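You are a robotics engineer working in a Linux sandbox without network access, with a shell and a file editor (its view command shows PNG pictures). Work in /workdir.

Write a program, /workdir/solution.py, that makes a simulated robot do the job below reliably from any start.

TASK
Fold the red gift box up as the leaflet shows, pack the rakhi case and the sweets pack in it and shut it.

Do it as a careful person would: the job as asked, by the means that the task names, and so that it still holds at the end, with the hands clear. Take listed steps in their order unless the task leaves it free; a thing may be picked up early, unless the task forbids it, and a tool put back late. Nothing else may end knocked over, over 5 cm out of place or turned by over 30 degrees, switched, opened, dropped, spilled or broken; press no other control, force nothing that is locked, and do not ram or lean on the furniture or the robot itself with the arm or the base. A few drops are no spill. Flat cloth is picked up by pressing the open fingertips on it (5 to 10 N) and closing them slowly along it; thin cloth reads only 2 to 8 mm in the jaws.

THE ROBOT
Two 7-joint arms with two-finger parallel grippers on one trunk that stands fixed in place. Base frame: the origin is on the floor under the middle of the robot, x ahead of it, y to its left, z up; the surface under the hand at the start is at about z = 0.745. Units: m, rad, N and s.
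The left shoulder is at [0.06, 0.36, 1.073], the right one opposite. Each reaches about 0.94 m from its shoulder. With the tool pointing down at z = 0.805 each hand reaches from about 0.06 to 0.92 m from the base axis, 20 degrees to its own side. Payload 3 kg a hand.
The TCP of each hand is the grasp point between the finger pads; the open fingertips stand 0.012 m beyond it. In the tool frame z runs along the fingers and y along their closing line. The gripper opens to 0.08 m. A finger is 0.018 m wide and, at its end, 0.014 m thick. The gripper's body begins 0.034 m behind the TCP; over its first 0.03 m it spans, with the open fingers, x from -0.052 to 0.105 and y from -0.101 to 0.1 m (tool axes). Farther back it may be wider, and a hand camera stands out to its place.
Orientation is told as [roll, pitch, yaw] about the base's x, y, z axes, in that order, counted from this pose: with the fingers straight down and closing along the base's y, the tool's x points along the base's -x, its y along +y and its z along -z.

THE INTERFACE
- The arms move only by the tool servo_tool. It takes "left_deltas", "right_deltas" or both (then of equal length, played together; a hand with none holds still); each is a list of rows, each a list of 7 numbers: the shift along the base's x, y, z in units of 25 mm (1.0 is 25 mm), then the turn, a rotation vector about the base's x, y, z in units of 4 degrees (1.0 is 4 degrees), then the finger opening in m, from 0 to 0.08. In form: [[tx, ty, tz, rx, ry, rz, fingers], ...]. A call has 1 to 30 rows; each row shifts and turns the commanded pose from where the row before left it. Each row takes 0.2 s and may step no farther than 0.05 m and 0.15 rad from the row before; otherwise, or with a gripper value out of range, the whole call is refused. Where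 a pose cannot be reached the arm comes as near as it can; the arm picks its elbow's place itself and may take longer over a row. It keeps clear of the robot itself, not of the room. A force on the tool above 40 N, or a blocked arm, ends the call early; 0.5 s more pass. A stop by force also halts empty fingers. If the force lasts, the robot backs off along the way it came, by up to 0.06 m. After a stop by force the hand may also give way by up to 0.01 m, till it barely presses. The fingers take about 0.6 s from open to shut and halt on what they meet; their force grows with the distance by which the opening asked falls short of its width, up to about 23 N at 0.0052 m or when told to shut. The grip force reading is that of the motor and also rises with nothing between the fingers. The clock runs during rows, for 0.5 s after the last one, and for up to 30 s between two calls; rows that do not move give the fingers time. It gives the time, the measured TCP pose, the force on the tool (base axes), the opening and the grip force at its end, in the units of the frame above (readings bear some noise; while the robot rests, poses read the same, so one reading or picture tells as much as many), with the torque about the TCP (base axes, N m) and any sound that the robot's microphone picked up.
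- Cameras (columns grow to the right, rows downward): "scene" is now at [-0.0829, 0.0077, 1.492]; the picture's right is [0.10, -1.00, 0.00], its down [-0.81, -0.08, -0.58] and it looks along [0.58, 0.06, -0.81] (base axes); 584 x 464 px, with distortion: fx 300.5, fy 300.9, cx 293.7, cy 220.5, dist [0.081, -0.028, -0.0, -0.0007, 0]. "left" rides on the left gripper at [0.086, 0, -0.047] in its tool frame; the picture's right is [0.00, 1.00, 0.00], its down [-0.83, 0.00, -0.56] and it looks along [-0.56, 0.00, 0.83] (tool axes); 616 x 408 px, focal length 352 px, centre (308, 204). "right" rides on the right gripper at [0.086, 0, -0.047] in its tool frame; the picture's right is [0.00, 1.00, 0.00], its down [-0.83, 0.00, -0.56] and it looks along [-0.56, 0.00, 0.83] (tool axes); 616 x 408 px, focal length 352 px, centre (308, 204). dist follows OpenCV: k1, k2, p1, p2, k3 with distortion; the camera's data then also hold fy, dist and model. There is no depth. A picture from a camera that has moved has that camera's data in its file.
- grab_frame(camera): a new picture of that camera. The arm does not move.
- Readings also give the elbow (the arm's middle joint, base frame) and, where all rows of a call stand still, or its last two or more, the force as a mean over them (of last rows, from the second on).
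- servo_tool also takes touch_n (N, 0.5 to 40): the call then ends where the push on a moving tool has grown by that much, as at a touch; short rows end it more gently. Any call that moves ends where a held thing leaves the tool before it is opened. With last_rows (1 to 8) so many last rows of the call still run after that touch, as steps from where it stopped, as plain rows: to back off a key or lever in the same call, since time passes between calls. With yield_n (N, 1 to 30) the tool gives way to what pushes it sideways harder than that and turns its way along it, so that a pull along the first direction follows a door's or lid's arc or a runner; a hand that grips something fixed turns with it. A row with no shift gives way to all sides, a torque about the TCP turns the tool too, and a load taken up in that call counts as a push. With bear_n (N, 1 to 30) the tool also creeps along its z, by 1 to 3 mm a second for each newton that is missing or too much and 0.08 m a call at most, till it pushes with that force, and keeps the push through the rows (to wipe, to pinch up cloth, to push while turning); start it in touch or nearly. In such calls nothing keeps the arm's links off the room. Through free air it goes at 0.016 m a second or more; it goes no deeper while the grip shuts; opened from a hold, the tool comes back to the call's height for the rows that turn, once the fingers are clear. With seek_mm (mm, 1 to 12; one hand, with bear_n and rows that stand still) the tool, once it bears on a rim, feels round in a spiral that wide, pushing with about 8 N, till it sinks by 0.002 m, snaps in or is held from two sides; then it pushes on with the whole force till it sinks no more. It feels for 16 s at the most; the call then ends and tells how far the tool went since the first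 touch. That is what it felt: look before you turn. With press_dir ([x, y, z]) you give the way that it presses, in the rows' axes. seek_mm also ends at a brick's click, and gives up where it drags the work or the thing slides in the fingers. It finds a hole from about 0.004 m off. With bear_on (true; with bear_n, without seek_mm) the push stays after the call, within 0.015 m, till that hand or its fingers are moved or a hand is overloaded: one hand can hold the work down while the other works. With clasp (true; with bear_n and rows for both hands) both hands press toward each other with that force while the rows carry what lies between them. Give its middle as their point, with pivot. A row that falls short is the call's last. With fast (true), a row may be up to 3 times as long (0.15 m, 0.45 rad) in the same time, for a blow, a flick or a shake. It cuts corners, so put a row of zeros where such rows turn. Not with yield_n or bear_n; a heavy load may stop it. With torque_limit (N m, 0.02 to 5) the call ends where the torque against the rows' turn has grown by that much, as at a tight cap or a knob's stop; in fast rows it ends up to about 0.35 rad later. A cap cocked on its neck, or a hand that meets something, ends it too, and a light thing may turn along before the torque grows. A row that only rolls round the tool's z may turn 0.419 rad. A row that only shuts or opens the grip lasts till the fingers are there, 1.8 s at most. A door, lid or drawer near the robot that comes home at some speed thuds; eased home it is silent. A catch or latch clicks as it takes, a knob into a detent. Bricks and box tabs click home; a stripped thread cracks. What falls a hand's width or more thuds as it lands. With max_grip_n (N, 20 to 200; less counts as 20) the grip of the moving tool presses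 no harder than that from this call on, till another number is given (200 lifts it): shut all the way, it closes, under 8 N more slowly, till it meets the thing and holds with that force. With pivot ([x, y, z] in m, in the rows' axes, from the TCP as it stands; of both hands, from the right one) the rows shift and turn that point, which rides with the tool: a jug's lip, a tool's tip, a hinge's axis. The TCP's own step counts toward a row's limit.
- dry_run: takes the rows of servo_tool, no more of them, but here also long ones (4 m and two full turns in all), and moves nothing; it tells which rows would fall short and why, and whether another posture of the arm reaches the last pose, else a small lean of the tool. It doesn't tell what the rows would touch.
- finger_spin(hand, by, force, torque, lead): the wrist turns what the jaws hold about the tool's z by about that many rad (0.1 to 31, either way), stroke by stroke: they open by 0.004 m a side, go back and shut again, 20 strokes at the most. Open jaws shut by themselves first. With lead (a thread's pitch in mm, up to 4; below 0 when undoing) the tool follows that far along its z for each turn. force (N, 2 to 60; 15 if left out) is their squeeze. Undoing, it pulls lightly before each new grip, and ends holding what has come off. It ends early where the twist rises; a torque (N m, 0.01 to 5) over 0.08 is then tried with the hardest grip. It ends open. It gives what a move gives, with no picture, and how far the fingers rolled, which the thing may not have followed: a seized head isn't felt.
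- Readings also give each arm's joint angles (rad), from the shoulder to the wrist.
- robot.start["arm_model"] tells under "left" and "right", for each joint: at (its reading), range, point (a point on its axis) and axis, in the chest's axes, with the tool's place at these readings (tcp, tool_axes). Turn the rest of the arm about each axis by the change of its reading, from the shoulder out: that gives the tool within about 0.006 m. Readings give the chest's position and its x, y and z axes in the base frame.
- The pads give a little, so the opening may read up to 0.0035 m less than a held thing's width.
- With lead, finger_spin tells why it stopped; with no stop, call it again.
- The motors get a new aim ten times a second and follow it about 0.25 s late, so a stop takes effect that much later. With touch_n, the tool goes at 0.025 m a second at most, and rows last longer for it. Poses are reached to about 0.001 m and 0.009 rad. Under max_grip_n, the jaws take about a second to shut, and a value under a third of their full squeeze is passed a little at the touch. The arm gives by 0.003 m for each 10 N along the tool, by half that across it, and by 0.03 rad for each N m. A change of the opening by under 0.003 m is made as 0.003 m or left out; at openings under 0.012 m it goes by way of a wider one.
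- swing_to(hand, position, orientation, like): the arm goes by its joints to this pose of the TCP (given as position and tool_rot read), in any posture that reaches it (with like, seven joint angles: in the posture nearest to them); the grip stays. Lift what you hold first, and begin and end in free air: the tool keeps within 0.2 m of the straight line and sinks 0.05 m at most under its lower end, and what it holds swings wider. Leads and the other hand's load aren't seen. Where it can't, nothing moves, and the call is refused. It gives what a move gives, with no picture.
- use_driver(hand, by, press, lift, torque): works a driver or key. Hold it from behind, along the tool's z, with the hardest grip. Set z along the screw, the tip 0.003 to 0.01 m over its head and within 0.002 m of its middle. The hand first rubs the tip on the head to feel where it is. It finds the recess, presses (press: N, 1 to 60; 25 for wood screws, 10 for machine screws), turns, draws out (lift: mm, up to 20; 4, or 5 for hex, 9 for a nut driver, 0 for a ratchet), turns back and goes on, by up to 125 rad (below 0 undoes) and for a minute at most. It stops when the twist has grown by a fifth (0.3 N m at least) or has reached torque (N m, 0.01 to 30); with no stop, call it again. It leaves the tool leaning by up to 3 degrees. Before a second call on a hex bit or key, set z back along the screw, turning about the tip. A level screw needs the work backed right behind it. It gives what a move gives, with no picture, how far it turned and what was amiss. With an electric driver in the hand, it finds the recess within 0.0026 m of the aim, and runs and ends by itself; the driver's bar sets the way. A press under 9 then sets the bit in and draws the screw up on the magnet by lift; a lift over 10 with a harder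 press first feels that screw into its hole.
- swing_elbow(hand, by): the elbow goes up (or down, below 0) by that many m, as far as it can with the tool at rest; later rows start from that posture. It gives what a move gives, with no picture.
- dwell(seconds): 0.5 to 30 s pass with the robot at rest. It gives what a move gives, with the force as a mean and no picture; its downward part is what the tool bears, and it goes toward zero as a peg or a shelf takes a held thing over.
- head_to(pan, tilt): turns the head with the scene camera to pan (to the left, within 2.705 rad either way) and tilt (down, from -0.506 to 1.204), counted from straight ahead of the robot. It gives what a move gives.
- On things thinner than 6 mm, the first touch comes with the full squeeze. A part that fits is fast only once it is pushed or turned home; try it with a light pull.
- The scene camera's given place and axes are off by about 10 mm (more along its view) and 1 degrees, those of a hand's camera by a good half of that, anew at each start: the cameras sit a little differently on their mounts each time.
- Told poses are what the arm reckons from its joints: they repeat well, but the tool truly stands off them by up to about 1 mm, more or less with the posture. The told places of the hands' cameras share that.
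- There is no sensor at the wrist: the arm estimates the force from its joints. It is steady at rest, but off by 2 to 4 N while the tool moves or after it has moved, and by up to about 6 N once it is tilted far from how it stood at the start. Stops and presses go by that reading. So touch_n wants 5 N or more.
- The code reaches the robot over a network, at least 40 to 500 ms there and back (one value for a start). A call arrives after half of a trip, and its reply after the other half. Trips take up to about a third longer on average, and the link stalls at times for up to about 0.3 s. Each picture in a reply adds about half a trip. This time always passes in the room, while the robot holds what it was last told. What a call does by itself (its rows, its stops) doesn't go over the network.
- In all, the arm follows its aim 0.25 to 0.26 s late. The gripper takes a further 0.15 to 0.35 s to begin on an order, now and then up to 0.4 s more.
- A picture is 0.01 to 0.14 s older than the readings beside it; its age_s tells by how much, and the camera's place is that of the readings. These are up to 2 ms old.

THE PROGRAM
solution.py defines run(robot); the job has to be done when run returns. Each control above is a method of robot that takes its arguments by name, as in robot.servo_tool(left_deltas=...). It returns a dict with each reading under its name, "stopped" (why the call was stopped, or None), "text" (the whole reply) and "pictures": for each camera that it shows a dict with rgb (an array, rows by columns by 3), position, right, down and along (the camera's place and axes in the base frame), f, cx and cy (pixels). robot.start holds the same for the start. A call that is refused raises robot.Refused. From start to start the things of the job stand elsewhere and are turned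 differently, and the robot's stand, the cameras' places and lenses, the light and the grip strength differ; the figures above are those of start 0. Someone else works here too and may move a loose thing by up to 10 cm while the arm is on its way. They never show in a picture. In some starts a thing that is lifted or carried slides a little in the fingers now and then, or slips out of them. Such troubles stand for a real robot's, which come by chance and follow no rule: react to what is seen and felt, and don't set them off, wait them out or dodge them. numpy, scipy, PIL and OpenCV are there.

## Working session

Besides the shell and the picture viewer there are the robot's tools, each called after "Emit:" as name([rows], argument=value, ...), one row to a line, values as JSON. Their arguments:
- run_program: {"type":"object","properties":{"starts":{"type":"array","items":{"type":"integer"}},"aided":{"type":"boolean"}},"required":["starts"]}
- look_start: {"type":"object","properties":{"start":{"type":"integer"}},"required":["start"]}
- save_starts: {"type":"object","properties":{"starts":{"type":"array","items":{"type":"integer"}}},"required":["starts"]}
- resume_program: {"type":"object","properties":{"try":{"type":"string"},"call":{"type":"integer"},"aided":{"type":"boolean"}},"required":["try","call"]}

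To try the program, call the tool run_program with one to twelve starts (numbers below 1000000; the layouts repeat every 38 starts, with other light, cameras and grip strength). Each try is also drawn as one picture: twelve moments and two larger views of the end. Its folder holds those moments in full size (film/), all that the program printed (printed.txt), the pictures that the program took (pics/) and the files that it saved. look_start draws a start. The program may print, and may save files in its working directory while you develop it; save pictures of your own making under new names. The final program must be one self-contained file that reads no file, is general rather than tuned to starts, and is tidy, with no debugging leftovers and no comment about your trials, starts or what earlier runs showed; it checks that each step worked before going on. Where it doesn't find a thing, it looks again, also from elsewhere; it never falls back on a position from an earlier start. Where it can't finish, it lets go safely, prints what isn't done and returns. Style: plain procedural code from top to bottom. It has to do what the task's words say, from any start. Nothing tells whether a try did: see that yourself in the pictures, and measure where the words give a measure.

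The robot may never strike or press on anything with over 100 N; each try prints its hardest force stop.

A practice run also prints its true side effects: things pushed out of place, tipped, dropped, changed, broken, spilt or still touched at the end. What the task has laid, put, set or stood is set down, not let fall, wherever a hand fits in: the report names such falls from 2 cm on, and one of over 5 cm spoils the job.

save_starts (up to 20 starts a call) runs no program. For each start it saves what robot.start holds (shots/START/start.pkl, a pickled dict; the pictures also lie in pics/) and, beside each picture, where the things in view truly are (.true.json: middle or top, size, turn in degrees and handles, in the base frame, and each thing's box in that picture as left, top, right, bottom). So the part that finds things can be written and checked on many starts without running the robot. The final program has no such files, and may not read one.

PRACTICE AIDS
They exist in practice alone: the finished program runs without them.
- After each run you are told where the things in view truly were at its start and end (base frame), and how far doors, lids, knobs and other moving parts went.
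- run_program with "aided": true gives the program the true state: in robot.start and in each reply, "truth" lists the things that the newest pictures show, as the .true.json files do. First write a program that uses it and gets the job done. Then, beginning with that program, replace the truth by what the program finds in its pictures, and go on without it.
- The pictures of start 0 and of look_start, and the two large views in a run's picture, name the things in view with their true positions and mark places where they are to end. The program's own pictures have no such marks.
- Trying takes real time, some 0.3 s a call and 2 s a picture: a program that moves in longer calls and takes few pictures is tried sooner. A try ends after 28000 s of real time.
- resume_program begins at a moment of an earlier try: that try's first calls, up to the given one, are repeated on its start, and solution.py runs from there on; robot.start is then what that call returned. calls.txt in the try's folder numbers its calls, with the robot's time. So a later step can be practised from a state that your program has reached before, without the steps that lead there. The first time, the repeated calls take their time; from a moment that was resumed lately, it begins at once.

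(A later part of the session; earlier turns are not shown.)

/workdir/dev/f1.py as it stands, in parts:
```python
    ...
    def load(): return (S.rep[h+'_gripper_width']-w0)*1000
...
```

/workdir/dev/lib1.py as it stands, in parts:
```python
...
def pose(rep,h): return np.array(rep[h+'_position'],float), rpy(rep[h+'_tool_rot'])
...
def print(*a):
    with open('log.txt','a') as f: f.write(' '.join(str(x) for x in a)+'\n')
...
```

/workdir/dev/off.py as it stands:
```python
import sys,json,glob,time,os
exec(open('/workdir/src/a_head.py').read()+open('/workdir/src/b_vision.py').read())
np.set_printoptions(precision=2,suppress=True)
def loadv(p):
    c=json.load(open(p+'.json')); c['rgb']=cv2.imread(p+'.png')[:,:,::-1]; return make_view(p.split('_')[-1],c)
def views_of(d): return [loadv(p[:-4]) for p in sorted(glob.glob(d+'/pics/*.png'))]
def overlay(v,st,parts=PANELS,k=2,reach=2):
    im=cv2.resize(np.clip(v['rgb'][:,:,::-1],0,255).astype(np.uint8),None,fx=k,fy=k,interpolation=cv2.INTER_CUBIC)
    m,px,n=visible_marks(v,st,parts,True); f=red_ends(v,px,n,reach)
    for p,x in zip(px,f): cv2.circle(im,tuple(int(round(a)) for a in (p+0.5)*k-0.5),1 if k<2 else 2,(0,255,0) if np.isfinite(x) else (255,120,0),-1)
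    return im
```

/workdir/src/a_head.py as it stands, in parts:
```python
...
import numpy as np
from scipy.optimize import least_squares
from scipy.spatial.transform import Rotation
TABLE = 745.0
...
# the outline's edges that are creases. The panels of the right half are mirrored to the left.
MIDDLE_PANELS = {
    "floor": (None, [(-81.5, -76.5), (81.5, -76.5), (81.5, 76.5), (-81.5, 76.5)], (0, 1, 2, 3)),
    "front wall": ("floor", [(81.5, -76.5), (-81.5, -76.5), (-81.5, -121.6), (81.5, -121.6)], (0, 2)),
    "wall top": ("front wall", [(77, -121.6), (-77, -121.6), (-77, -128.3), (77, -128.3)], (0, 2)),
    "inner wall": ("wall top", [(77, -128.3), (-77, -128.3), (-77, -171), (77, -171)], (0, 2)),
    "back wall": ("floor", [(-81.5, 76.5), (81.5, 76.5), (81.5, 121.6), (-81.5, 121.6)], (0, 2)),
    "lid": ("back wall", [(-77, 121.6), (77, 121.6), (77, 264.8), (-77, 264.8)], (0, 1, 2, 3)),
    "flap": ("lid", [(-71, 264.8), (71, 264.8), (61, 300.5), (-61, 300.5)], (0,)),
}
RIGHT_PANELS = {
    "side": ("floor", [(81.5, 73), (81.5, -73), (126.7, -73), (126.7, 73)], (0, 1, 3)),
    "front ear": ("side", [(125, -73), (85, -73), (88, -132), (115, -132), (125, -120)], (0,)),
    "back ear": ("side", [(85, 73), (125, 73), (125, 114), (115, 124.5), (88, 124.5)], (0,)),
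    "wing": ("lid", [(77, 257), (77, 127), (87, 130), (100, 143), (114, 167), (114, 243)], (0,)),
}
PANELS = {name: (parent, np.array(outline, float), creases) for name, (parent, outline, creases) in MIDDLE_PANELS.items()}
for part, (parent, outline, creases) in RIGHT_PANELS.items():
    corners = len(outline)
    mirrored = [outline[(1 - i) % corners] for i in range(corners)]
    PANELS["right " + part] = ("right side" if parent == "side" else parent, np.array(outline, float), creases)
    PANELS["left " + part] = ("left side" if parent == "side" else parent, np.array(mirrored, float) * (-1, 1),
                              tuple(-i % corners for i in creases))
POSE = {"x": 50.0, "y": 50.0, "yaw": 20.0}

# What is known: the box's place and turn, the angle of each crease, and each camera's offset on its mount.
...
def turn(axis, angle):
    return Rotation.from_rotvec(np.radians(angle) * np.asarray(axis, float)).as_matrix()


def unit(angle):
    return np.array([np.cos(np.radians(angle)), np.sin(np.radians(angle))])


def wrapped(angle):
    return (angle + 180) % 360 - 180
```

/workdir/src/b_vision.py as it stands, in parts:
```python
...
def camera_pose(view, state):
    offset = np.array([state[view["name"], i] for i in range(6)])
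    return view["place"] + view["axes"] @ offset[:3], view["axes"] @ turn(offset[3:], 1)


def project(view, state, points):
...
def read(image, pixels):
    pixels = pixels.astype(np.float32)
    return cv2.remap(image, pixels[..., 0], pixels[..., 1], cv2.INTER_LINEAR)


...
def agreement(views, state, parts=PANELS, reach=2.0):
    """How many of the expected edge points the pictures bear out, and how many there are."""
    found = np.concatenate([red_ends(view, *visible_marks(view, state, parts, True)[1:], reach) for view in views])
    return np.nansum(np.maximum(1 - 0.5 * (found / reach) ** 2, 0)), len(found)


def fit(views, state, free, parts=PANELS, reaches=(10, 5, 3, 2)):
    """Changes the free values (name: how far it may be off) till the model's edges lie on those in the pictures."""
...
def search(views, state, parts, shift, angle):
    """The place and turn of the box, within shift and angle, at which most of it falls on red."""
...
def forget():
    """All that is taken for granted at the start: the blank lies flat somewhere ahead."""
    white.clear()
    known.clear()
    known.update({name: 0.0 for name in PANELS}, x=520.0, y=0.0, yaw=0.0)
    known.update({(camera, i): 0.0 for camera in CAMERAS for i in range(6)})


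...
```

View /tmp/m.png

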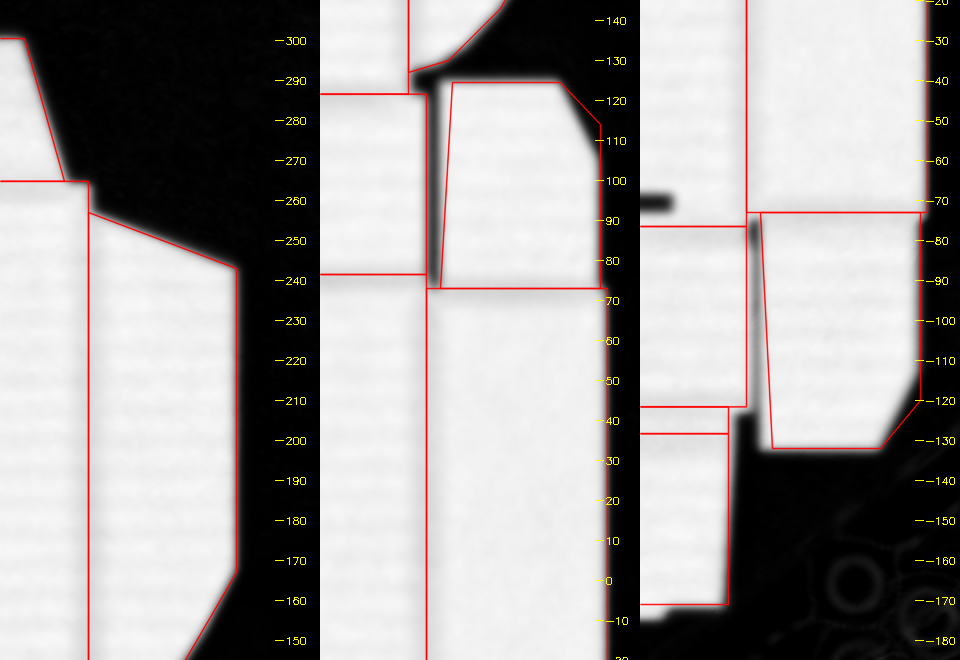

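```bash
cd /workdir/src; python3 - <<'E'
s=open('a_head.py').read()
a=s.index('MIDDLE_PANELS = {'); b=s.index('POSE = ')
s=s[:a]+'''MIDDLE_PANELS = {
    "floor": (None, [(-81.5, -76.5), (81.5, -76.5), (81.5, 76.5), (-81.5, 76.5)], (0, 1, 2, 3)),
    "front wall": ("floor", [(82.5, -76.5), (-82.5, -76.5), (-82.5, -121.6), (82.5, -121.6)], (0, 2)),
    "wall top": ("front wall", [(78.6, -121.6), (-78.6, -121.6), (-78.6, -128.3), (78.6, -128.3)], (0, 2)),
    "inner wall": ("wall top", [(78.6, -128.3), (-78.6, -128.3), (-75.8, -171.8), (75.8, -171.8)], (0, 2)),
    "back wall": ("floor", [(-81.3, 76.5), (81.3, 76.5), (81.3, 121.6), (-81.3, 121.6)], (0, 2)),
    "lid": ("back wall", [(-77, 121.6), (77, 121.6), (77, 264.8), (-77, 264.8)], (0, 1, 2, 3)),
    "flap": ("lid", [(-71.9, 264.8), (71.9, 264.8), (60.5, 300.4), (-60.5, 300.4)], (0,)),
}
RIGHT_PANELS = {
    "side": ("floor", [(81.5, 73), (81.5, -73), (126.5, -73), (126.5, 73)], (0, 1, 3)),
    "front ear": ("side", [(124.5, -73), (85, -73), (85, -132.4), (114.6, -132.4), (124.5, -112)], (0,)),
    "back ear": ("side", [(85, 73), (124.5, 73), (124.5, 105), (114.6, 125), (85, 125)], (0,)),
    "tab": ("inner wall", [(63, -171.8), (27, -171.8), (28, -174.7), (62, -174.7)], (0,)),
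    "wing": ("lid", [(77, 257.5), (77, 127), (87, 129.8), (100.5, 143), (113.9, 167), (113.9, 243)], (0,)),
}
PANELS = {name: (parent, np.array(outline, float), creases) for name, (parent, outline, creases) in MIDDLE_PANELS.items()}
for part, (parent, outline, creases) in RIGHT_PANELS.items():
    mirrored = [outline[(1 - i) % len(outline)] for i in range(len(outline))]
    PANELS["right " + part] = ("right side" if parent == "side" else parent, np.array(outline, float), creases)
    PANELS["left " + part] = ("left side" if parent == "side" else parent, np.array(mirrored, float) * (-1, 1),
                              tuple(-i % len(outline) for i in creases))
PACKS = {"rakhi case": (120.0, 42.0, 18.0), "sweets pack": (90.0, 50.0, 18.0)}
'''+s[b:]
open('a_head.py','w').write(s)
s=open('b_vision.py').read()
s+='''def find_blank(view):
    """The flat blank's rough pose in one picture, or None. Its two ends look much alike, so both are tried."""
    first = search([view], {**known, "x": 520.0, "y": 0.0, "yaw": 0.0}, PANELS, 320, 180)
    lid_end = 126 * unit(first["yaw"] + 90)
    second = {**first, "x": first["x"] + lid_end[0], "y": first["y"] + lid_end[1], "yaw": wrapped(first["yaw"] + 180)}
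    fits = [fit([view], search([view], state, PANELS, 50, 14), POSE, reaches=(6, 4, 2)) for state in (first, second)]
    scores = [agreement([view], state, reach=1.5) for state in fits]
    best = int(scores[1][0] > scores[0][0])
    return fits[best] if scores[best][0] > max(0.55 * scores[best][1], 80) else None


def find_table_edge(view):
    """The x of the table's near edge: the farthest sharp line that runs across in front of the robot."""
    xs, ys = np.arange(150, 470, 2.0), np.arange(-380, 380, 8.0)
    shade = np.log(view["rgb"][..., 1])
    strength = np.zeros(len(xs) - 3)
    for slope in np.linspace(-0.06, 0.06, 25):
        points = np.stack(np.broadcast_arrays(xs[:, None] + slope * ys, ys, TABLE), axis=-1)
        strip = read(shade, project(view, known, points))
        strength = np.maximum(strength, np.percentile(np.abs(strip[3:] - strip[:-3]), 40, axis=1))
    lines = np.flatnonzero(strength > 0.07)
    if len(lines) == 0:
        return None
    near = max(lines[-1] - 4, 0)
    return xs[near + np.argmax(strength[near:])] + 3


def on_plane(view, pixels, height):
    """Where the rays through these pixels meet the level plane at this height over the table."""
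    flat = (np.array(pixels, float) - (view["cx"], view["cy"])) / (view["f"], view.get("fy", view["f"]))
    if "dist" in view:
        flat = cv2.undistortPoints(flat[:, None], np.eye(3), np.array(view["dist"]))[:, 0]
    place, axes = camera_pose(view, known)
    rays = np.column_stack([flat, np.ones(len(flat))]) @ axes.T
    return place + rays * (TABLE + height - place[2]) / rays[:, 2:]


def find_pack(view, name, base=0.0):
    """x, y and the direction of the long side of a pack that lies flat at this height, or None."""
    red, green, blue = cv2.split(np.log(cv2.GaussianBlur(view["rgb"], (0, 0), 0.6)))
    colour = (blue - green > 0.27) & (red - green > 0.15) if name == "rakhi case" else (green - red > 0.25) & (green - blue > 0.08)
    colour = cv2.morphologyEx(colour.astype(np.uint8), cv2.MORPH_CLOSE, np.ones((5, 5), np.uint8))
    blobs = cv2.findContours(colour, cv2.RETR_EXTERNAL, cv2.CHAIN_APPROX_SIMPLE)[0]
    length, width, height = PACKS[name]
    corners = np.array([(a * length / 2, b * width / 2, c) for a in (-1, 1) for b in (-1, 1) for c in (0, height)])

    def misfit(pose, seen):
        pixels = project(view, known, corners @ turn(Z, pose[2]).T + (pose[0], pose[1], TABLE + base))
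        hull = cv2.convexHull(pixels.astype(np.float32))
        common = cv2.intersectConvexConvex(hull, seen)[0]
        return 1 - common / (cv2.contourArea(hull) + cv2.contourArea(seen) - common)

    for blob in sorted(blobs, key=cv2.contourArea, reverse=True)[:3]:
        if cv2.contourArea(blob) < 40:
            break
        cells = (blob.reshape(-1, 1, 2) + 0.5 * np.array([(1, 0), (-1, 0), (0, 1), (0, -1)])).reshape(-1, 2)
        seen = cv2.convexHull(cells.astype(np.float32))
        middle = cv2.minAreaRect(on_plane(view, seen[:, 0], base + height / 2)[:, :2].astype(np.float32))[0]
        guess = np.array(min(((*middle, angle) for angle in range(0, 180, 6)), key=lambda pose: misfit(pose, seen)))
        best = minimize(misfit, guess, args=(seen,), method="Nelder-Mead",
                        options={"initial_simplex": guess + 4 * np.vstack([np.zeros(3), np.eye(3)]), "xatol": 0.05})
        if best.fun < (0.38 if view["name"] == "scene" else 0.2):
            return best.x
    return None


'''
open('b_vision.py','w').write(s)
s=open('a_head.py').read().replace('import least_squares','import least_squares, minimize'); open('a_head.py','w').write(s)
E
cd /workdir; cat > /tmp/t3.py <<'E'
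exec(open('/workdir/dev/off.py').read())
for s in range(38):
    forget(); v=loadv(f'shots/{s}/pics/000_scene'); T={x['name']:x for x in json.load(open(f'shots/{s}/pics/000_scene.true.json'))['things']}
    st=find_blank(v); b=T['red gift box']; o=''
    if st is None: o+='NONE'
    else: o+='%5.1f %5.1f %4.1f %.2f'%(st['x']-1000*b['centre'][0],st['y']-1000*b['centre'][1],wrapped(st['yaw']-b['yaw']),np.divide(*agreement([v],st,reach=1.5)))
    o+=' edge %s'%find_table_edge(v)
    for n,h in zip(PACKS,('left','right')):
        for w in (v,loadv(f'shots/{s}/pics/000_{h}')):
            p=find_pack(w,n); t=T[n]
            o+=' | none' if p is None else ' | %3.0f %3.0f %3.0f'%(p[0]-1000*t['centre'][0],p[1]-1000*t['centre'][1],wrapped(2*(p[2]-t['yaw']))/2)
    print(s,o)
E
python3 /tmp/t3.py
```

```text
0  -5.4  -1.3  1.0 0.88 edge 245.0 |  -5  -5   3 |  -4  -3   0 |   0   1  -1 | none
1  -2.1 -14.1  0.0 0.81 edge 245.0 |   2  -9  -1 | none |  -1 -22  -0 | none
2  -0.6 -15.4  0.1 0.92 edge 247.0 |  -3 -17  -0 | none |   5 -20   1 | none
3  16.4  20.4 -0.3 0.79 edge 413.0 |  26  27   1 |  -7   7   0 |  20  19  -1 |   9   7   0
4   9.8 -17.3 -0.4 0.95 edge 309.0 |  14 -15  -1 | none |  12 -19  -2 | none
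5   9.4 -21.1 -1.4 0.84 edge 249.0 |  16 -15  -3 | none |   6 -26   1 | none
6   6.6  21.3  1.6 0.95 edge 303.0 |  -1  20   3 |  -0   3   0 |  12  24   2 | none
7 -16.3  -2.4 -0.6 0.64 edge 285.0 | -14  -5  -3 | none | -16  -0   2 |   6  -0   0
8   4.3  -4.3  0.0 0.91 edge 301.0 |   6   3   1 | none |   7  -8   0 | none
9  -9.7  -0.4  0.4 0.95 edge 339.0 |  -9  -3  -0 |  -5  -0   0 | -11   1   0 | none
10 -29.6   1.5 -0.0 0.78 edge 321.0 | -29  -0   2 | none | -31   2   4 |   0   4   1
11   0.8  19.7 -0.3 0.97 edge 349.0 |   3  20   1 | none |   0  21   0 |  -0   2  -1
12   7.1  12.8  1.4 0.82 edge 349.0 |   6  15   0 |  -2  -0  -0 |  16   8   0 |   3  -4   0
13   0.2   0.0 -0.4 0.72 edge 247.0 |  10   7  -1 | none |   1  -6   1 | none
14  17.9  -6.5  0.4 0.94 edge 315.0 |  18  -8  -1 | none |  20  -4   3 |  -0  -2   0
15   1.3  -1.2 -0.0 0.97 edge 349.0 |   8   2   1 | none |  -1  -1  -5 |  -1  -7  -0
16   3.4  18.5  0.3 0.91 edge 301.0 |  10  25   1 |   2  -1   1 |   5  19  -3 | none
17  20.0  -5.7  0.6 0.85 edge 367.0 |  22  -2  -0 | none |  26 -10   1 |   5  -4   0
18  -7.3   2.1  1.7 0.90 edge 339.0 | -11   3   2 |   6   3  -1 |   1  -3   2 | none
19 -22.9  -9.0  0.6 0.94 edge 227.0 | -25 -12  -0 |   6   6  -0 | -17  -8   1 | none
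20  21.2  10.2  0.3 0.68 edge 267.0 |  27  18   2 | none |  28   7  -1 | none
21   5.1  20.4 -0.1 0.91 edge 351.0 |  10  24  -0 | none |   5  17  -0 |  -1  -0  -1
22  -4.4   9.0  0.1 0.88 edge 393.0 |  -3  14  -0 |   4   5   1 |  -1   8  -1 |   2  -3   0
23  12.5 -22.4 -1.7 0.74 edge 357.0 |  24 -13  -1 |  -5  -0   0 |   8 -28  -0 | none
24  -6.3   0.7  1.1 0.82 edge 339.0 |  -9   3   1 |  -2  -5  -1 |  -1  -3   1 | none
25 -33.0 -10.2 -0.1 0.84 edge 317.0 | -32 -16   2 |  -3   5   2 | -32 -10   2 |  -2  -4  -1
26 NONE edge 263.0 |  26  14   1 | none |  23  -7  -1 | none
27  -4.0  -2.0 -0.1 0.96 edge 293.0 |  -2  -2   3 | none |  -3  -1  -2 |  -5   1  -0
28 NONE edge 229.0 | -17 -10   4 | none | -14   5   0 | none
29  13.0   6.4  1.7 0.89 edge 261.0 |   4   6  -1 |  -2  11   0 |  23   8   6 | none
30   8.4  12.4 -1.0 0.66 edge 307.0 |  26  22  -1 | none |  11   7  -3 |  -5  -9   1
31   1.4  -2.0  0.7 0.94 edge 351.0 |   4  -6   2 |  -3  -2  -0 |   3   1  -3 |   2  -7  -1
32   4.3  -9.6 -0.9 0.79 edge 353.0 |   7 -16   2 | none |   2  -6   1 |  -6  -2   0
33  -1.1  -8.4  0.1 0.90 edge 299.0 |   0 -11  -0 | none |  -2  -5   2 | none
34   3.7  -4.4 -0.3 0.89 edge 303.0 |   7  -7  -1 |   2   9  -0 |  -2  -1   1 | none
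35  10.4  22.0  0.9 0.87 edge 355.0 |  11  26   1 | none |  16  20   1 |   2  -6   1
36 -10.8  -3.1 -0.9 0.72 edge 339.0 |  -3  -8   0 |   2  -0   0 | -13   4   2 |  -3   7  -1
37 -19.9  11.0  0.6 0.89 edge 331.0 | -18  10   0 |   7  -0  -1 | -19  13  -2 |  -0   2  -1
```

```bash
cd /workdir/runs; for r in 018 023; do echo "== $r"; sed -n '/^def run/,$p' ${r}_start14/solution.py | cut -c1-220; cut -c1-150 ${r}_start14/log.txt | sed -E 's/err \[[^]]*\]//; s/  */ /g' | head -48; done; grep -n "def fold_side\|def fold_ear\|def precrease" 018_start14/solution.py 023_start14/solution.py
```

```text
== 018
def run(robot):
    init(robot)
    setbox(angles('start'))
    T=precrease(1)
    T=precrease(-1,T['right side']['now'])
start t=0 ([0.475, -0.02, 0.746], -89.0, 0)
pin r tip [91.1 -0.5 5.6] F [-0.3 2.2 17.5] w 0.0799
sq l tip [-100.4 -0.5 1.7] F [-6.1 -1.4 1.7] w 0.0514
arc5 l tip [-99.6 -0.5 18.2] F [-5.9 0.1 -1.9] w 0.0514
 r tip [91.3 -0.5 5.6] F [ 0.5 1.9 17.5] w 0.0799
 t=10 LS=0.7 RS=4.4 FW=0.7 BW=1.5 ([0.475, -0.021, 0.753], -89.0, 4)
arc10 l tip [-97.5 -0.8 36.3] F [-5.1 -0. -1.1] w 0.0512
 r tip [91.4 -0.5 5.6] F [ 0.6 1.9 17.5] w 0.0799
 t=12 LS=2.2 RS=9.1 FW=1.4 BW=2.7 RW=0.6 ([0.475, -0.022, 0.759], -89.0, 9)
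arc15 l tip [-93.6 -0.7 54.1] F [-6.7 0.5 -1.6] w 0.0515
 r tip [91.4 -0.5 5.6] F [ 0.9 1.9 17.6] w 0.0799
 t=14 LS=3.9 RS=13.6 FW=1.7 BW=3.9 RW=1.0 ([0.475, -0.023, 0.766], -89.0, 14)
arc20 l tip [-88.3 -1. 70.8] F [-6.5 -1.3 0.2] w 0.0517
 r tip [91.5 -0.6 5.6] F [ 1.1 1.8 17.8] w 0.0799
 t=15 LS=4.7 RS=18.1 FW=1.8 BW=5.1 RW=1.4 ([0.475, -0.025, 0.772], -89.0, 18)
arc28 l tip [-76.6 -1.2 98. ] F [-6.5 -0.9 0.5] w 0.0517
 r tip [91.6 -0.7 5.7] F [ 1.4 1.7 17.8] w 0.0799
 t=18 LS=5.7 RS=25.9 FW=1.8 BW=7.3 RW=2.2 ([0.475, -0.029, 0.783], -89.0, 26)
NOTE left hand out of reach, approached as far as the arm can: row 2 (row 2: the arm would meet the other arm; short by 0.004 m and 0.0 rad)
arc35 l tip [-75.4 -1.2 99.9] F [-6.5 -0.7 1.1] w 0.0515
 r tip [91.6 -0.7 5.7] F [ 1.4 1.7 17.8] w 0.0799
 t=19 LS=5.7 RS=26.5 FW=1.8 BW=7.5 RW=2.2 ([0.475, -0.03, 0.784], -89.0, 27)
NOTE left hand out of reach, approached as far as the arm can: row 1 (row 1: the arm would meet the other arm; short by 0.005 m and 0.017 rad)
back t=20 LS=5.7 RS=26.5 FW=1.8 BW=7.5 LID=3.1 RW=2.2 ([0.475, -0.03, 0.784], -89.0, 27)
done t=24 LS=0.8 RS=6.8 RW=1.5 ([0.475, -0.021, 0.747], -89.0, 0)
pin l tip [-87.9 0.6 5.5] F [ 0.8 -1.8 20.7] w 0.0798
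sq r tip [100.3 -0.2 2. ] F [ 4.9 -0.5 -0. ] w 0.051
arc5 r tip [99. -0.3 19.3] F [ 2.6 2.1 -1.8] w 0.0507
 l tip [-88. 0.6 5.5] F [ 0.4 -1.8 20.6] w 0.0798
 t=34 LS=3.9 RS=11.5 FW=0.6 BW=1.3 RW=1.5 ([0.475, -0.02, 0.752], -89.0, 4)
arc10 r tip [96. -0.5 36.7] F [ 3.3 0.4 -1.9] w 0.0507
 l tip [-88. 0.6 5.5] F [ 0.2 -1.8 20.6] w 0.0798
 t=36 LS=8.2 RS=13.6 FW=1.3 BW=2.5 LW=0.6 RW=1.5 ([0.475, -0.02, 0.758], -89.0, 8)
arc15 r tip [91.8 -0.6 54.3] F [ 2.2 1.6 -4. ] w 0.0505
 l tip [-88.1 0.6 5.5] F [ 0.1 -1.7 20.6] w 0.0798
 t=38 LS=12.8 RS=15.3 FW=2.0 BW=3.7 LW=1.0 RW=1.5 ([0.475, -0.018, 0.765], -89.0, 13)
arc20 r tip [86.1 -0.5 71. ] F [ 3.3 -1.4 -1.2] w 0.0505
 l tip [-88.1 0.6 5.5] F [ 0. -1.6 20.6] w 0.0798
 t=40 LS=17.7 RS=15.5 FW=2.5 BW=5.0 LW=1.4 RW=1.5 ([0.475, -0.017, 0.771], -89.0, 18)
arc28 r tip [74.8 -0.2 97.1] F [ 2.6 -1.1 -2.5] w 0.0505
 l tip [-88.2 0.6 5.6] F [-0.3 -1.7 20.8] w 0.0798
 t=42 LS=25.1 RS=15.9 FW=2.6 BW=7.1 LW=2.1 RW=1.5 ([0.475, -0.013, 0.781], -89.0, 25)
arc35 r tip [ 61.5 0. 118.8] F [ 1.8 2.1 -3.1] w 0.0504
 l tip [-88.2 0.6 5.6] F [-0.4 -1.8 21. ] w 0.0798
 t=44 LS=31.9 RS=16.3 FW=2.6 BW=9.3 LW=2.8 RW=1.5 ([0.475, -0.008, 0.79], -89.0, 32)
back t=47 LS=5.9 RS=10.5 FW=1.4 BW=0.9 LW=2.1 RW=1.5 ([0.475, -0.02, 0.755], -89.0, 6)
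done t=52 LS=8.9 RS=10.4 FW=1.0 LW=1.4 RW=1.4 ([0.475, -0.02, 0.747], -89.0, 0)
== 023
def run(robot):
    init(robot)
    setbox(angles('start'))
    pin(-1,-40); fold_side(1); unpin(-1); setbox(angles('R',('scene',)))
    pin(1,45); fold_side(-1); unpin(1); setbox(angles('L',('scene',)))
    pin(1,55,n=18); fold_ear(-1,1); fold_ear(-1,-1); nudge(-1); unpin(1); setbox(angles('LE',('scene',)))
    pin(-1,-55,n=18); fold_ear(1,1); fold_ear(1,-1); nudge(1); lift_front(); go('right',W(170,-100,150)); unpin(-1); setbox(angles('RE',('scene',)))
start t=52 LS=8.9 RS=10.4 FW=1.0 LW=1.4 RW=1.4 ([0.475, -0.02, 0.747], -89.0, 0)
side r tip [60.1 0.2 18.9] F [11.8 -2.3 14.1] w 0.0
 t=68 LS=8.9 RS=152.9 RFE=-53.6 RBE=-53.6 FW=0.6 RW=1.4 ([0.475, -0.02, 0.746], -89.0, 0)
rel t=91 LS=8.9 RS=91.4 RFE=-29.0 RBE=-29.0 FW=0.6 LW=1.4 ([0.475, -0.02, 0.746], -89.0, 0)
R t=95 LS=8.9 RS=91.4 RFE=-29.0 RBE=-29.0 FW=0.6 LW=1.4 RW=1.4 ([0.475, -0.02, 0.747], -89.0, 0)
side l tip [-60.2 0.7 19.3] F [-12.1 -6.4 18.5] w 0.0
 t=108 LS=152.7 RS=91.4 LFE=-52.8 RFE=-29.0 LBE=-52.8 RBE=-29.0 LW=1.4 ([0.475, -0.021, 0.746], -89.0, 0)
rel t=132 LS=91.3 RS=91.4 LFE=-28.5 RFE=-29.0 LBE=-28.5 RBE=-29.0 RW=1.4 ([0.475, -0.021, 0.746], -89.0, 0)
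L t=135 LS=91.3 RS=91.4 LFE=-28.5 RFE=-29.0 LBE=-28.5 RBE=-29.0 LW=1.4 RW=1.4 ([0.474, -0.02, 0.747], -89.0, 0)
ear l tip [-64.9 52.2 33.4] F [2.4 0.7 0.4] w 0.0
 r tip [54.3 -1.1 3. ] F [ 5.4 -3.3 17. ] w 0.0795
 t=150 LS=80.2 RS=91.4 LFE=-28.5 RFE=-29.0 LBE=159.3 RBE=-29.0 LW=1.4 ([0.472, -0.021, 0.746], -88.0, 0)
rel t=153 LS=80.2 RS=91.4 LFE=-28.4 RFE=-29.0 LBE=83.7 RBE=-29.0 LW=1.4 ([0.472, -0.021, 0.746], -88.0, 0)
ear l tip [-64.7 -51.2 33.5] F [ 0.9 -2.3 0.4] w 0.0
 r tip [55.4 0.6 2.9] F [ 5.2 1.7 13.3] w 0.0792
 t=163 LS=79.6 RS=91.3 LFE=160.3 RFE=-29.0 LBE=83.6 RBE=-29.0 RW=1.4 ([0.48, -0.025, 0.746], -92.0, 0)
rel t=166 LS=79.6 RS=91.3 LFE=83.9 RFE=-29.0 LBE=83.6 RBE=-29.0 RW=1.4 ([0.48, -0.025, 0.746], -91.0, 0)
nudge t=172 LS=85.4 RS=91.3 LFE=83.9 RFE=-29.0 LBE=83.6 RBE=-29.0 RW=1.4 ([0.479, -0.025, 0.746], -91.0, 0)
LE t=176 LS=85.4 RS=91.3 LFE=83.8 RFE=-29.0 LBE=83.6 RBE=-29.0 LW=1.4 RW=1.4 ([0.479, -0.025, 0.747], -91.0, 0)
ear r tip [64.9 51.9 32.8] F [ 0.5 0.3 -2.4] w 0.0
 l tip [-55.4 -0.4 2.7] F [-4.3 -2.1 17.2] w 0.0798
 t=191 LS=85.4 RS=80.3 LFE=83.8 RFE=-29.0 LBE=83.6 RBE=160.2 RW=1.4 ([0.477, -0.024, 0.746], -92.0, 0)
rel t=194 LS=85.4 RS=80.3 LFE=83.8 RFE=-28.9 LBE=83.6 RBE=83.8 RW=1.4 ([0.477, -0.024, 0.746], -92.0, 0)
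ear r tip [ 64.3 -50.7 32.7] F [-1.9 2. -0.1] w 0.0
 l tip [-56.4 1.4 2.8] F [-3.7 1. 16.2] w 0.0799
 t=204 LS=85.4 RS=79.9 LFE=83.7 RFE=160.7 LBE=83.6 RBE=83.7 LW=1.4 ([0.484, -0.021, 0.746], -89.0, 0)
rel t=206 LS=85.4 RS=79.2 LFE=83.7 RFE=84.2 LBE=83.6 RBE=83.7 LW=1.4 ([0.484, -0.021, 0.746], -89.0, 0)
nudge t=213 LS=85.4 RS=87.5 LFE=83.7 RFE=84.2 LBE=83.6 RBE=83.7 LW=1.4 ([0.484, -0.021, 0.746], -89.0, 0)
sq r tip [ 44.4 -146.8 1.7] F [ 1. -1.7 2.8] w 0.0505
arc r tip [ 45. -142.3 25.5] F [-0.1 0.6 -2.2] w 0.0497
 t=220 LS=85.4 RS=87.5 LFE=83.7 RFE=84.2 LBE=83.6 RBE=83.7 LW=1.4 ([0.483, -0.022, 0.746], -89.0, 0)
arc r tip [ 44.6 -132.5 47.9] F [-0.5 0.7 -3. ] w 0.0497
 t=222 LS=85.4 RS=87.5 LFE=83.7 RFE=84.2 LBE=83.6 RBE=83.7 LW=1.4 ([0.483, -0.022, 0.746], -89.0, 0)
arc r tip [ 45.3 -112. 73.2] F [ 1.8 1.7 -2. ] w 0.0497
 t=225 LS=85.4 RS=87.5 LFE=83.7 RFE=84.2 LBE=83.6 RBE=83.7 LW=1.4 ([0.483, -0.022, 0.746], -89.0, 0)
rel t=227 LS=85.4 RS=87.5 LFE=83.7 RFE=84.2 LBE=83.6 RBE=83.7 LW=1.4 ([0.483, -0.022, 0.746], -89.0, 0)
RE t=232 LS=85.4 RS=87.5 LFE=83.7 RFE=84.2 LBE=83.6 RBE=83.7 LW=1.4 RW=1.4 ([0.483, -0.022, 0.747], -89.0, 0)
018_start14/solution.py:103:def precrease(s,rest=0,top=35):
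023_start14/solution.py:117:def fold_side(s,top=158):
023_start14/solution.py:132:def fold_ear(s,t,top=165):
```

```bash
cd /workdir/runs; for r in 029 031 035; do echo "== $r"; cut -c1-170 ${r}_start14/log.txt | sed -E 's/err \[[^]]*\]//; s/ (LBE|RBE)=[-0-9.]*//g; s/\(\[.*//; s/  */ /g' | head -32; done
```

```text
== 029
start t=271 LS=85.4 RS=87.5 LFE=83.7 RFE=84.2 FW=8.8 WT=24.2 LW=1.4 RW=1.4 
in t=276 LS=85.4 RS=87.5 LFE=83.7 RFE=84.2 FW=9.1 WT=21.8 IW=-1.1 LW=1.4 RW=1.4 
(-168, 9, 6) r tip [ 45.7 -201.5 5.5] F [-0.2 -2.8 -2. ] w 0.0391
 t=277 LS=85.4 RS=87.5 LFE=83.7 RFE=84.2 FW=6.1 WT=28.6 LW=1.4 RW=1.4 
(-160, 20, 9) r tip [ 45.3 -193.3 14.9] F [-0.8 -2.7 -0.4] w 0.0391
 t=279 LS=85.4 RS=87.5 LFE=83.7 RFE=84.2 FW=9.6 WT=34.2 IW=2.1 LW=1.4 RW=1.4 
(-150, 33, 12) r tip [ 45.2 -182.9 25.8] F [ 0.8 -0.1 -2.8] w 0.0395
 t=280 LS=85.4 RS=87.5 LFE=83.7 RFE=84.2 FW=15.6 WT=37.7 IW=3.2 LW=1.4 RW=1.4 
(-135, 50, 15) r tip [ 45.2 -167.2 41.3] F [-0.7 -1.5 -2. ] w 0.0393
 t=282 LS=85.4 RS=87.5 LFE=83.7 RFE=84.2 FW=23.6 WT=41.5 IW=4.3 LW=1.4 RW=1.4 
(-115, 68, 15) r tip [ 45.3 -147.5 58.4] F [-1. -1. -3.3] w 0.0393
 t=284 LS=85.4 RS=87.5 LFE=83.7 RFE=84.2 FW=38.9 WT=44.2 IW=4.6 LW=1.4 RW=1.4 
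(-95, 78, 15) r tip [ 44.5 -127.3 68.2] F [ 1.2 -1.4 -2.5] w 0.0393
 t=286 LS=85.3 RS=87.0 LFE=84.1 RFE=85.3 FW=54.1 WT=45.4 IW=5.0 LW=1.4 RW=1.4 
(-75, 81, 12) r tip [ 44.7 -108.1 73.5] F [-1.8 -3.3 0. ] w 0.0393
 t=287 LS=85.2 RS=86.7 LFE=86.3 RFE=86.9 FW=67.5 WT=46.4 IW=5.4 LW=1.4 RW=1.4 
(30, 33, 9) r tip [ 45.1 -93.3 76.6] F [ 1. -1.7 -1.7] w 0.0393
 t=289 LS=85.2 RS=86.7 LFE=87.8 RFE=88.2 FW=77.6 WT=45.4 IW=5.3 LW=1.4 RW=1.4 
(60, 35, 3) r tip [ 44.7 -77.1 69.1] F [-0.1 -0.9 -0.6] w 0.0396
 t=290 LS=85.2 RS=86.7 LFE=88.8 RFE=88.9 FW=84.1 WT=56.9 IW=8.6 LW=1.4 RW=1.4 
(90, 39, 0) r tip [ 44.6 -65.6 53. ] F [-0.7 2.8 1.2] w 0.0398
 t=292 LS=86.9 RS=87.6 LFE=95.3 RFE=93.2 FW=90.3 WT=73.4 IW=10.8 LW=1.4 RW=1.4 
(-33, 44) r tip [ 44.7 -65.4 44.5] F [1.6 1.2 2.6] w 0.0398
 t=294 LS=89.0 RS=88.9 LFE=91.8 RFE=92.7 FW=89.9 WT=87.5 IW=10.8 LW=1.4 RW=1.4 
(-35, 38) r tip [ 44.8 -67.2 39.5] F [-0.1 1.7 2.6] w 0.0399
 t=295 LS=90.0 RS=90.1 LFE=89.7 RFE=90.5 FW=88.6 WT=97.3 IW=11.7 LW=1.4 RW=1.4 
(-38, 32) r tip [ 44.5 -69.6 33.7] F [3.1 3.5 5.7] w 0.0402
 t=296 LS=90.0 RS=90.1 LFE=89.5 RFE=89.7 FW=88.7 WT=97.9 IW=25.4 LW=1.4 RW=1.3 
(-41, 26) r tip [ 44.4 -72.5 27.8] F [0.6 3. 4.8] w 0.0402
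 t=298 LS=90.0 RS=90.1 LFE=89.5 RFE=89.5 FW=88.7 WT=97.9 IW=40.2 LW=1.4 RW=1.3 
end t=298 LS=90.0 RS=90.1 LFE=89.5 RFE=89.5 FW=88.7 WT=97.9 IW=40.3 LW=1.4 RW=1.3 
== 031
start t=298 LS=90.0 RS=90.1 RFE=89.5 FW=88.7 WT=97.9 IW=40.4 LW=1.4 
(18, 0.04) r tip [ 44.9 -74.3 17.2] F [0.8 3.6 1.1] w 0.0402
 t=300 LS=90.0 RS=90.1 RFE=89.5 FW=88.6 WT=97.6 IW=55.8 LW=1.4 
(11, 0.04) r tip [ 45.5 -73.1 9.2] F [1.3 3.4 0.5] w 0.04
 t=302 LS=90.0 RS=90.1 RFE=89.5 FW=88.6 WT=97.4 IW=60.0 LW=1.4 
(6, 0.04) r tip [ 45.9 -71.8 4.6] F [1.1 3. 1.9] w 0.04
 t=304 LS=90.0 RS=90.1 RFE=89.5 FW=88.6 WT=97.1 IW=61.0 LW=1.4 
(6, 0.034) r tip [ 45. -69.4 3.3] F [ 0.6 2.8 -1.5] w 0.0346
 t=306 LS=90.0 RS=90.1 RFE=89.5 FW=88.6 WT=96.7 IW=61.2 LW=1.4 
(6, 0.028) r tip [ 45.8 -66.9 3.9] F [-0.1 4. -1.9] w 0.0281
 t=308 LS=90.0 RS=90.1 RFE=89.5 FW=88.6 WT=96.2 IW=62.2 LW=1.4 
(6, 0.022) r tip [ 45.3 -68.6 3.9] F [ 1.6 6. -0.9] w 0.0246
 t=309 LS=90.0 RS=90.1 RFE=89.5 FW=88.6 WT=90.4 IW=70.7 LW=1.4 
(6, 0.016) r tip [ 45.2 -71.7 4.3] F [ 0.5 5. -0.9] w 0.0193
 t=311 LS=90.0 RS=90.1 RFE=89.5 FW=88.6 WT=78.8 IW=88.7 LW=1.4 
(6, 0.012) r tip [ 44.8 -74.8 4.6] F [1.1 2.3 0.8] w 0.0127
 t=313 LS=90.0 RS=90.1 RFE=89.6 FW=89.6 WT=70.1 IW=105.8 LW=1.4 
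(6, 0.0) r tip [ 45.2 -75.8 4.2] F [ 0.2 -0.7 1.7] w 0.0092
 t=315 LS=90.0 RS=90.1 RFE=89.8 FW=90.3 WT=70.7 IW=109.4 LW=1.4 
open16 t=317 LS=90.0 RS=90.1 RFE=89.6 FW=89.8 WT=69.7 IW=108.5 LW=1.4 
open40 t=319 LS=90.0 RS=90.1 RFE=89.6 FW=89.8 WT=69.7 IW=108.5 LW=1.4 
end t=324 LS=90.0 RS=90.1 LFE=87.3 RFE=87.4 FW=51.6 WT=54.7 IW=63.2 LW=1.3 
== 035
start t=350 LS=90.0 RS=90.1 RFE=89.6 FW=89.4 WT=92.0 IW=87.1 LW=1.3 
grip l tip [-59.8 -73.1 20.3] F [ 0.3 -1. 1. ] w 0.0097
top t=366 LS=90.0 RS=90.1 LFE=89.6 RFE=89.6 FW=89.4 WT=91.9 IW=88.6 BW=-2.3 LID=2.0 LW=1.3 RW=37.9 
back t=372 LS=90.0 RS=90.1 LFE=89.6 FW=89.9 WT=92.0 LW=1.3 RW=18.1 
top t=385 LS=90.0 RS=90.1 LFE=89.6 FW=89.4 WT=91.9 BW=-1.5 LID=2.3 LW=1.3 RW=18.1 FL=29.3 
back t=394 LS=90.0 RS=90.1 LFE=89.6 FW=89.5 WT=91.9 LW=1.3 RW=18.1 FL=13.1 
FL t=402 LS=90.0 RS=90.1 LFE=89.6 FW=89.3 WT=90.6 LW=1.3 RW=18.0 FL=13.1 
grip r tip [ 45.7 -72.7 19.6] F [ 0.7 1.3 -0.4] w 0.0095
top t=417 LS=90.0 RS=90.1 LFE=89.6 RFE=89.6 FW=89.5 WT=90.5 IW=90.1 BW=-1.0 LID=0.8 LW=37.3 RW=18.0 FL=13.1 
back t=424 LS=90.0 RS=90.1 RFE=89.6 FW=89.8 WT=90.5 IW=90.1 LW=17.7 FL=13.1 
LW t=431 LS=90.0 RS=90.1 RFE=89.6 FW=89.3 WT=89.3 IW=89.8 LW=17.7 RW=18.0 
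30 r tip [115.3 205.1 9.6] F [ 4.6 2.5 -2.6] w 0.0
 t=443 LS=90.0 RS=90.1 FW=89.3 WT=89.3 LW=17.7 RW=30.3 FL=13.0 
60 r tip [105.3 205.4 21.4] F [ 6.7 -2.3 -1.3] w 0.0
 t=445 LS=90.0 RS=90.1 FW=89.3 WT=89.3 LW=17.7 RW=54.7 FL=13.0 
178 r tip [ 58.7 205.3 6.9] F [ 3.2 -3.7 12.3] w 0.0
 t=453 LS=90.0 RS=90.1 FW=89.3 WT=89.3 LW=17.7 RW=172.0 FL=13.0 
rel t=457 LS=90.0 RS=90.1 WT=89.3 IW=89.8 LW=17.7 RW=89.2 FL=13.0 
RW t=460 LS=90.0 RS=90.1 WT=89.3 IW=89.8 LW=17.7 RW=89.2 FL=13.0 
30 l tip [-115.7 203.8 9.8] F [-3.7 1.6 -1.9] w 0.0
 t=472 LS=90.0 RS=90.1 FW=89.3 WT=89.3 IW=89.8 LW=29.7 RW=89.2 FL=13.0 
60 l tip [-104.9 203.7 22.1] F [-6.3 -1.1 0.2] w 0.0
 t=474 LS=90.0 RS=90.1 FW=89.3 WT=89.3 IW=89.8 LW=55.9 RW=89.2 FL=13.0 
178 l tip [-57.8 204.8 7.1] F [-2.5 -1. 12.8] w 0.0
 t=482 LS=90.0 RS=90.1 FW=89.3 WT=89.3 IW=89.8 LW=172.0 RW=89.2 FL=13.0 
rel t=485 LS=90.0 RS=90.1 FW=89.3 WT=89.3 IW=89.8 LW=88.5 RW=89.2 FL=13.0 
LW t=490 LS=90.0 RS=90.1 FW=89.3 WT=89.3 IW=89.8 LW=88.5 RW=89.2 FL=13.0 
```

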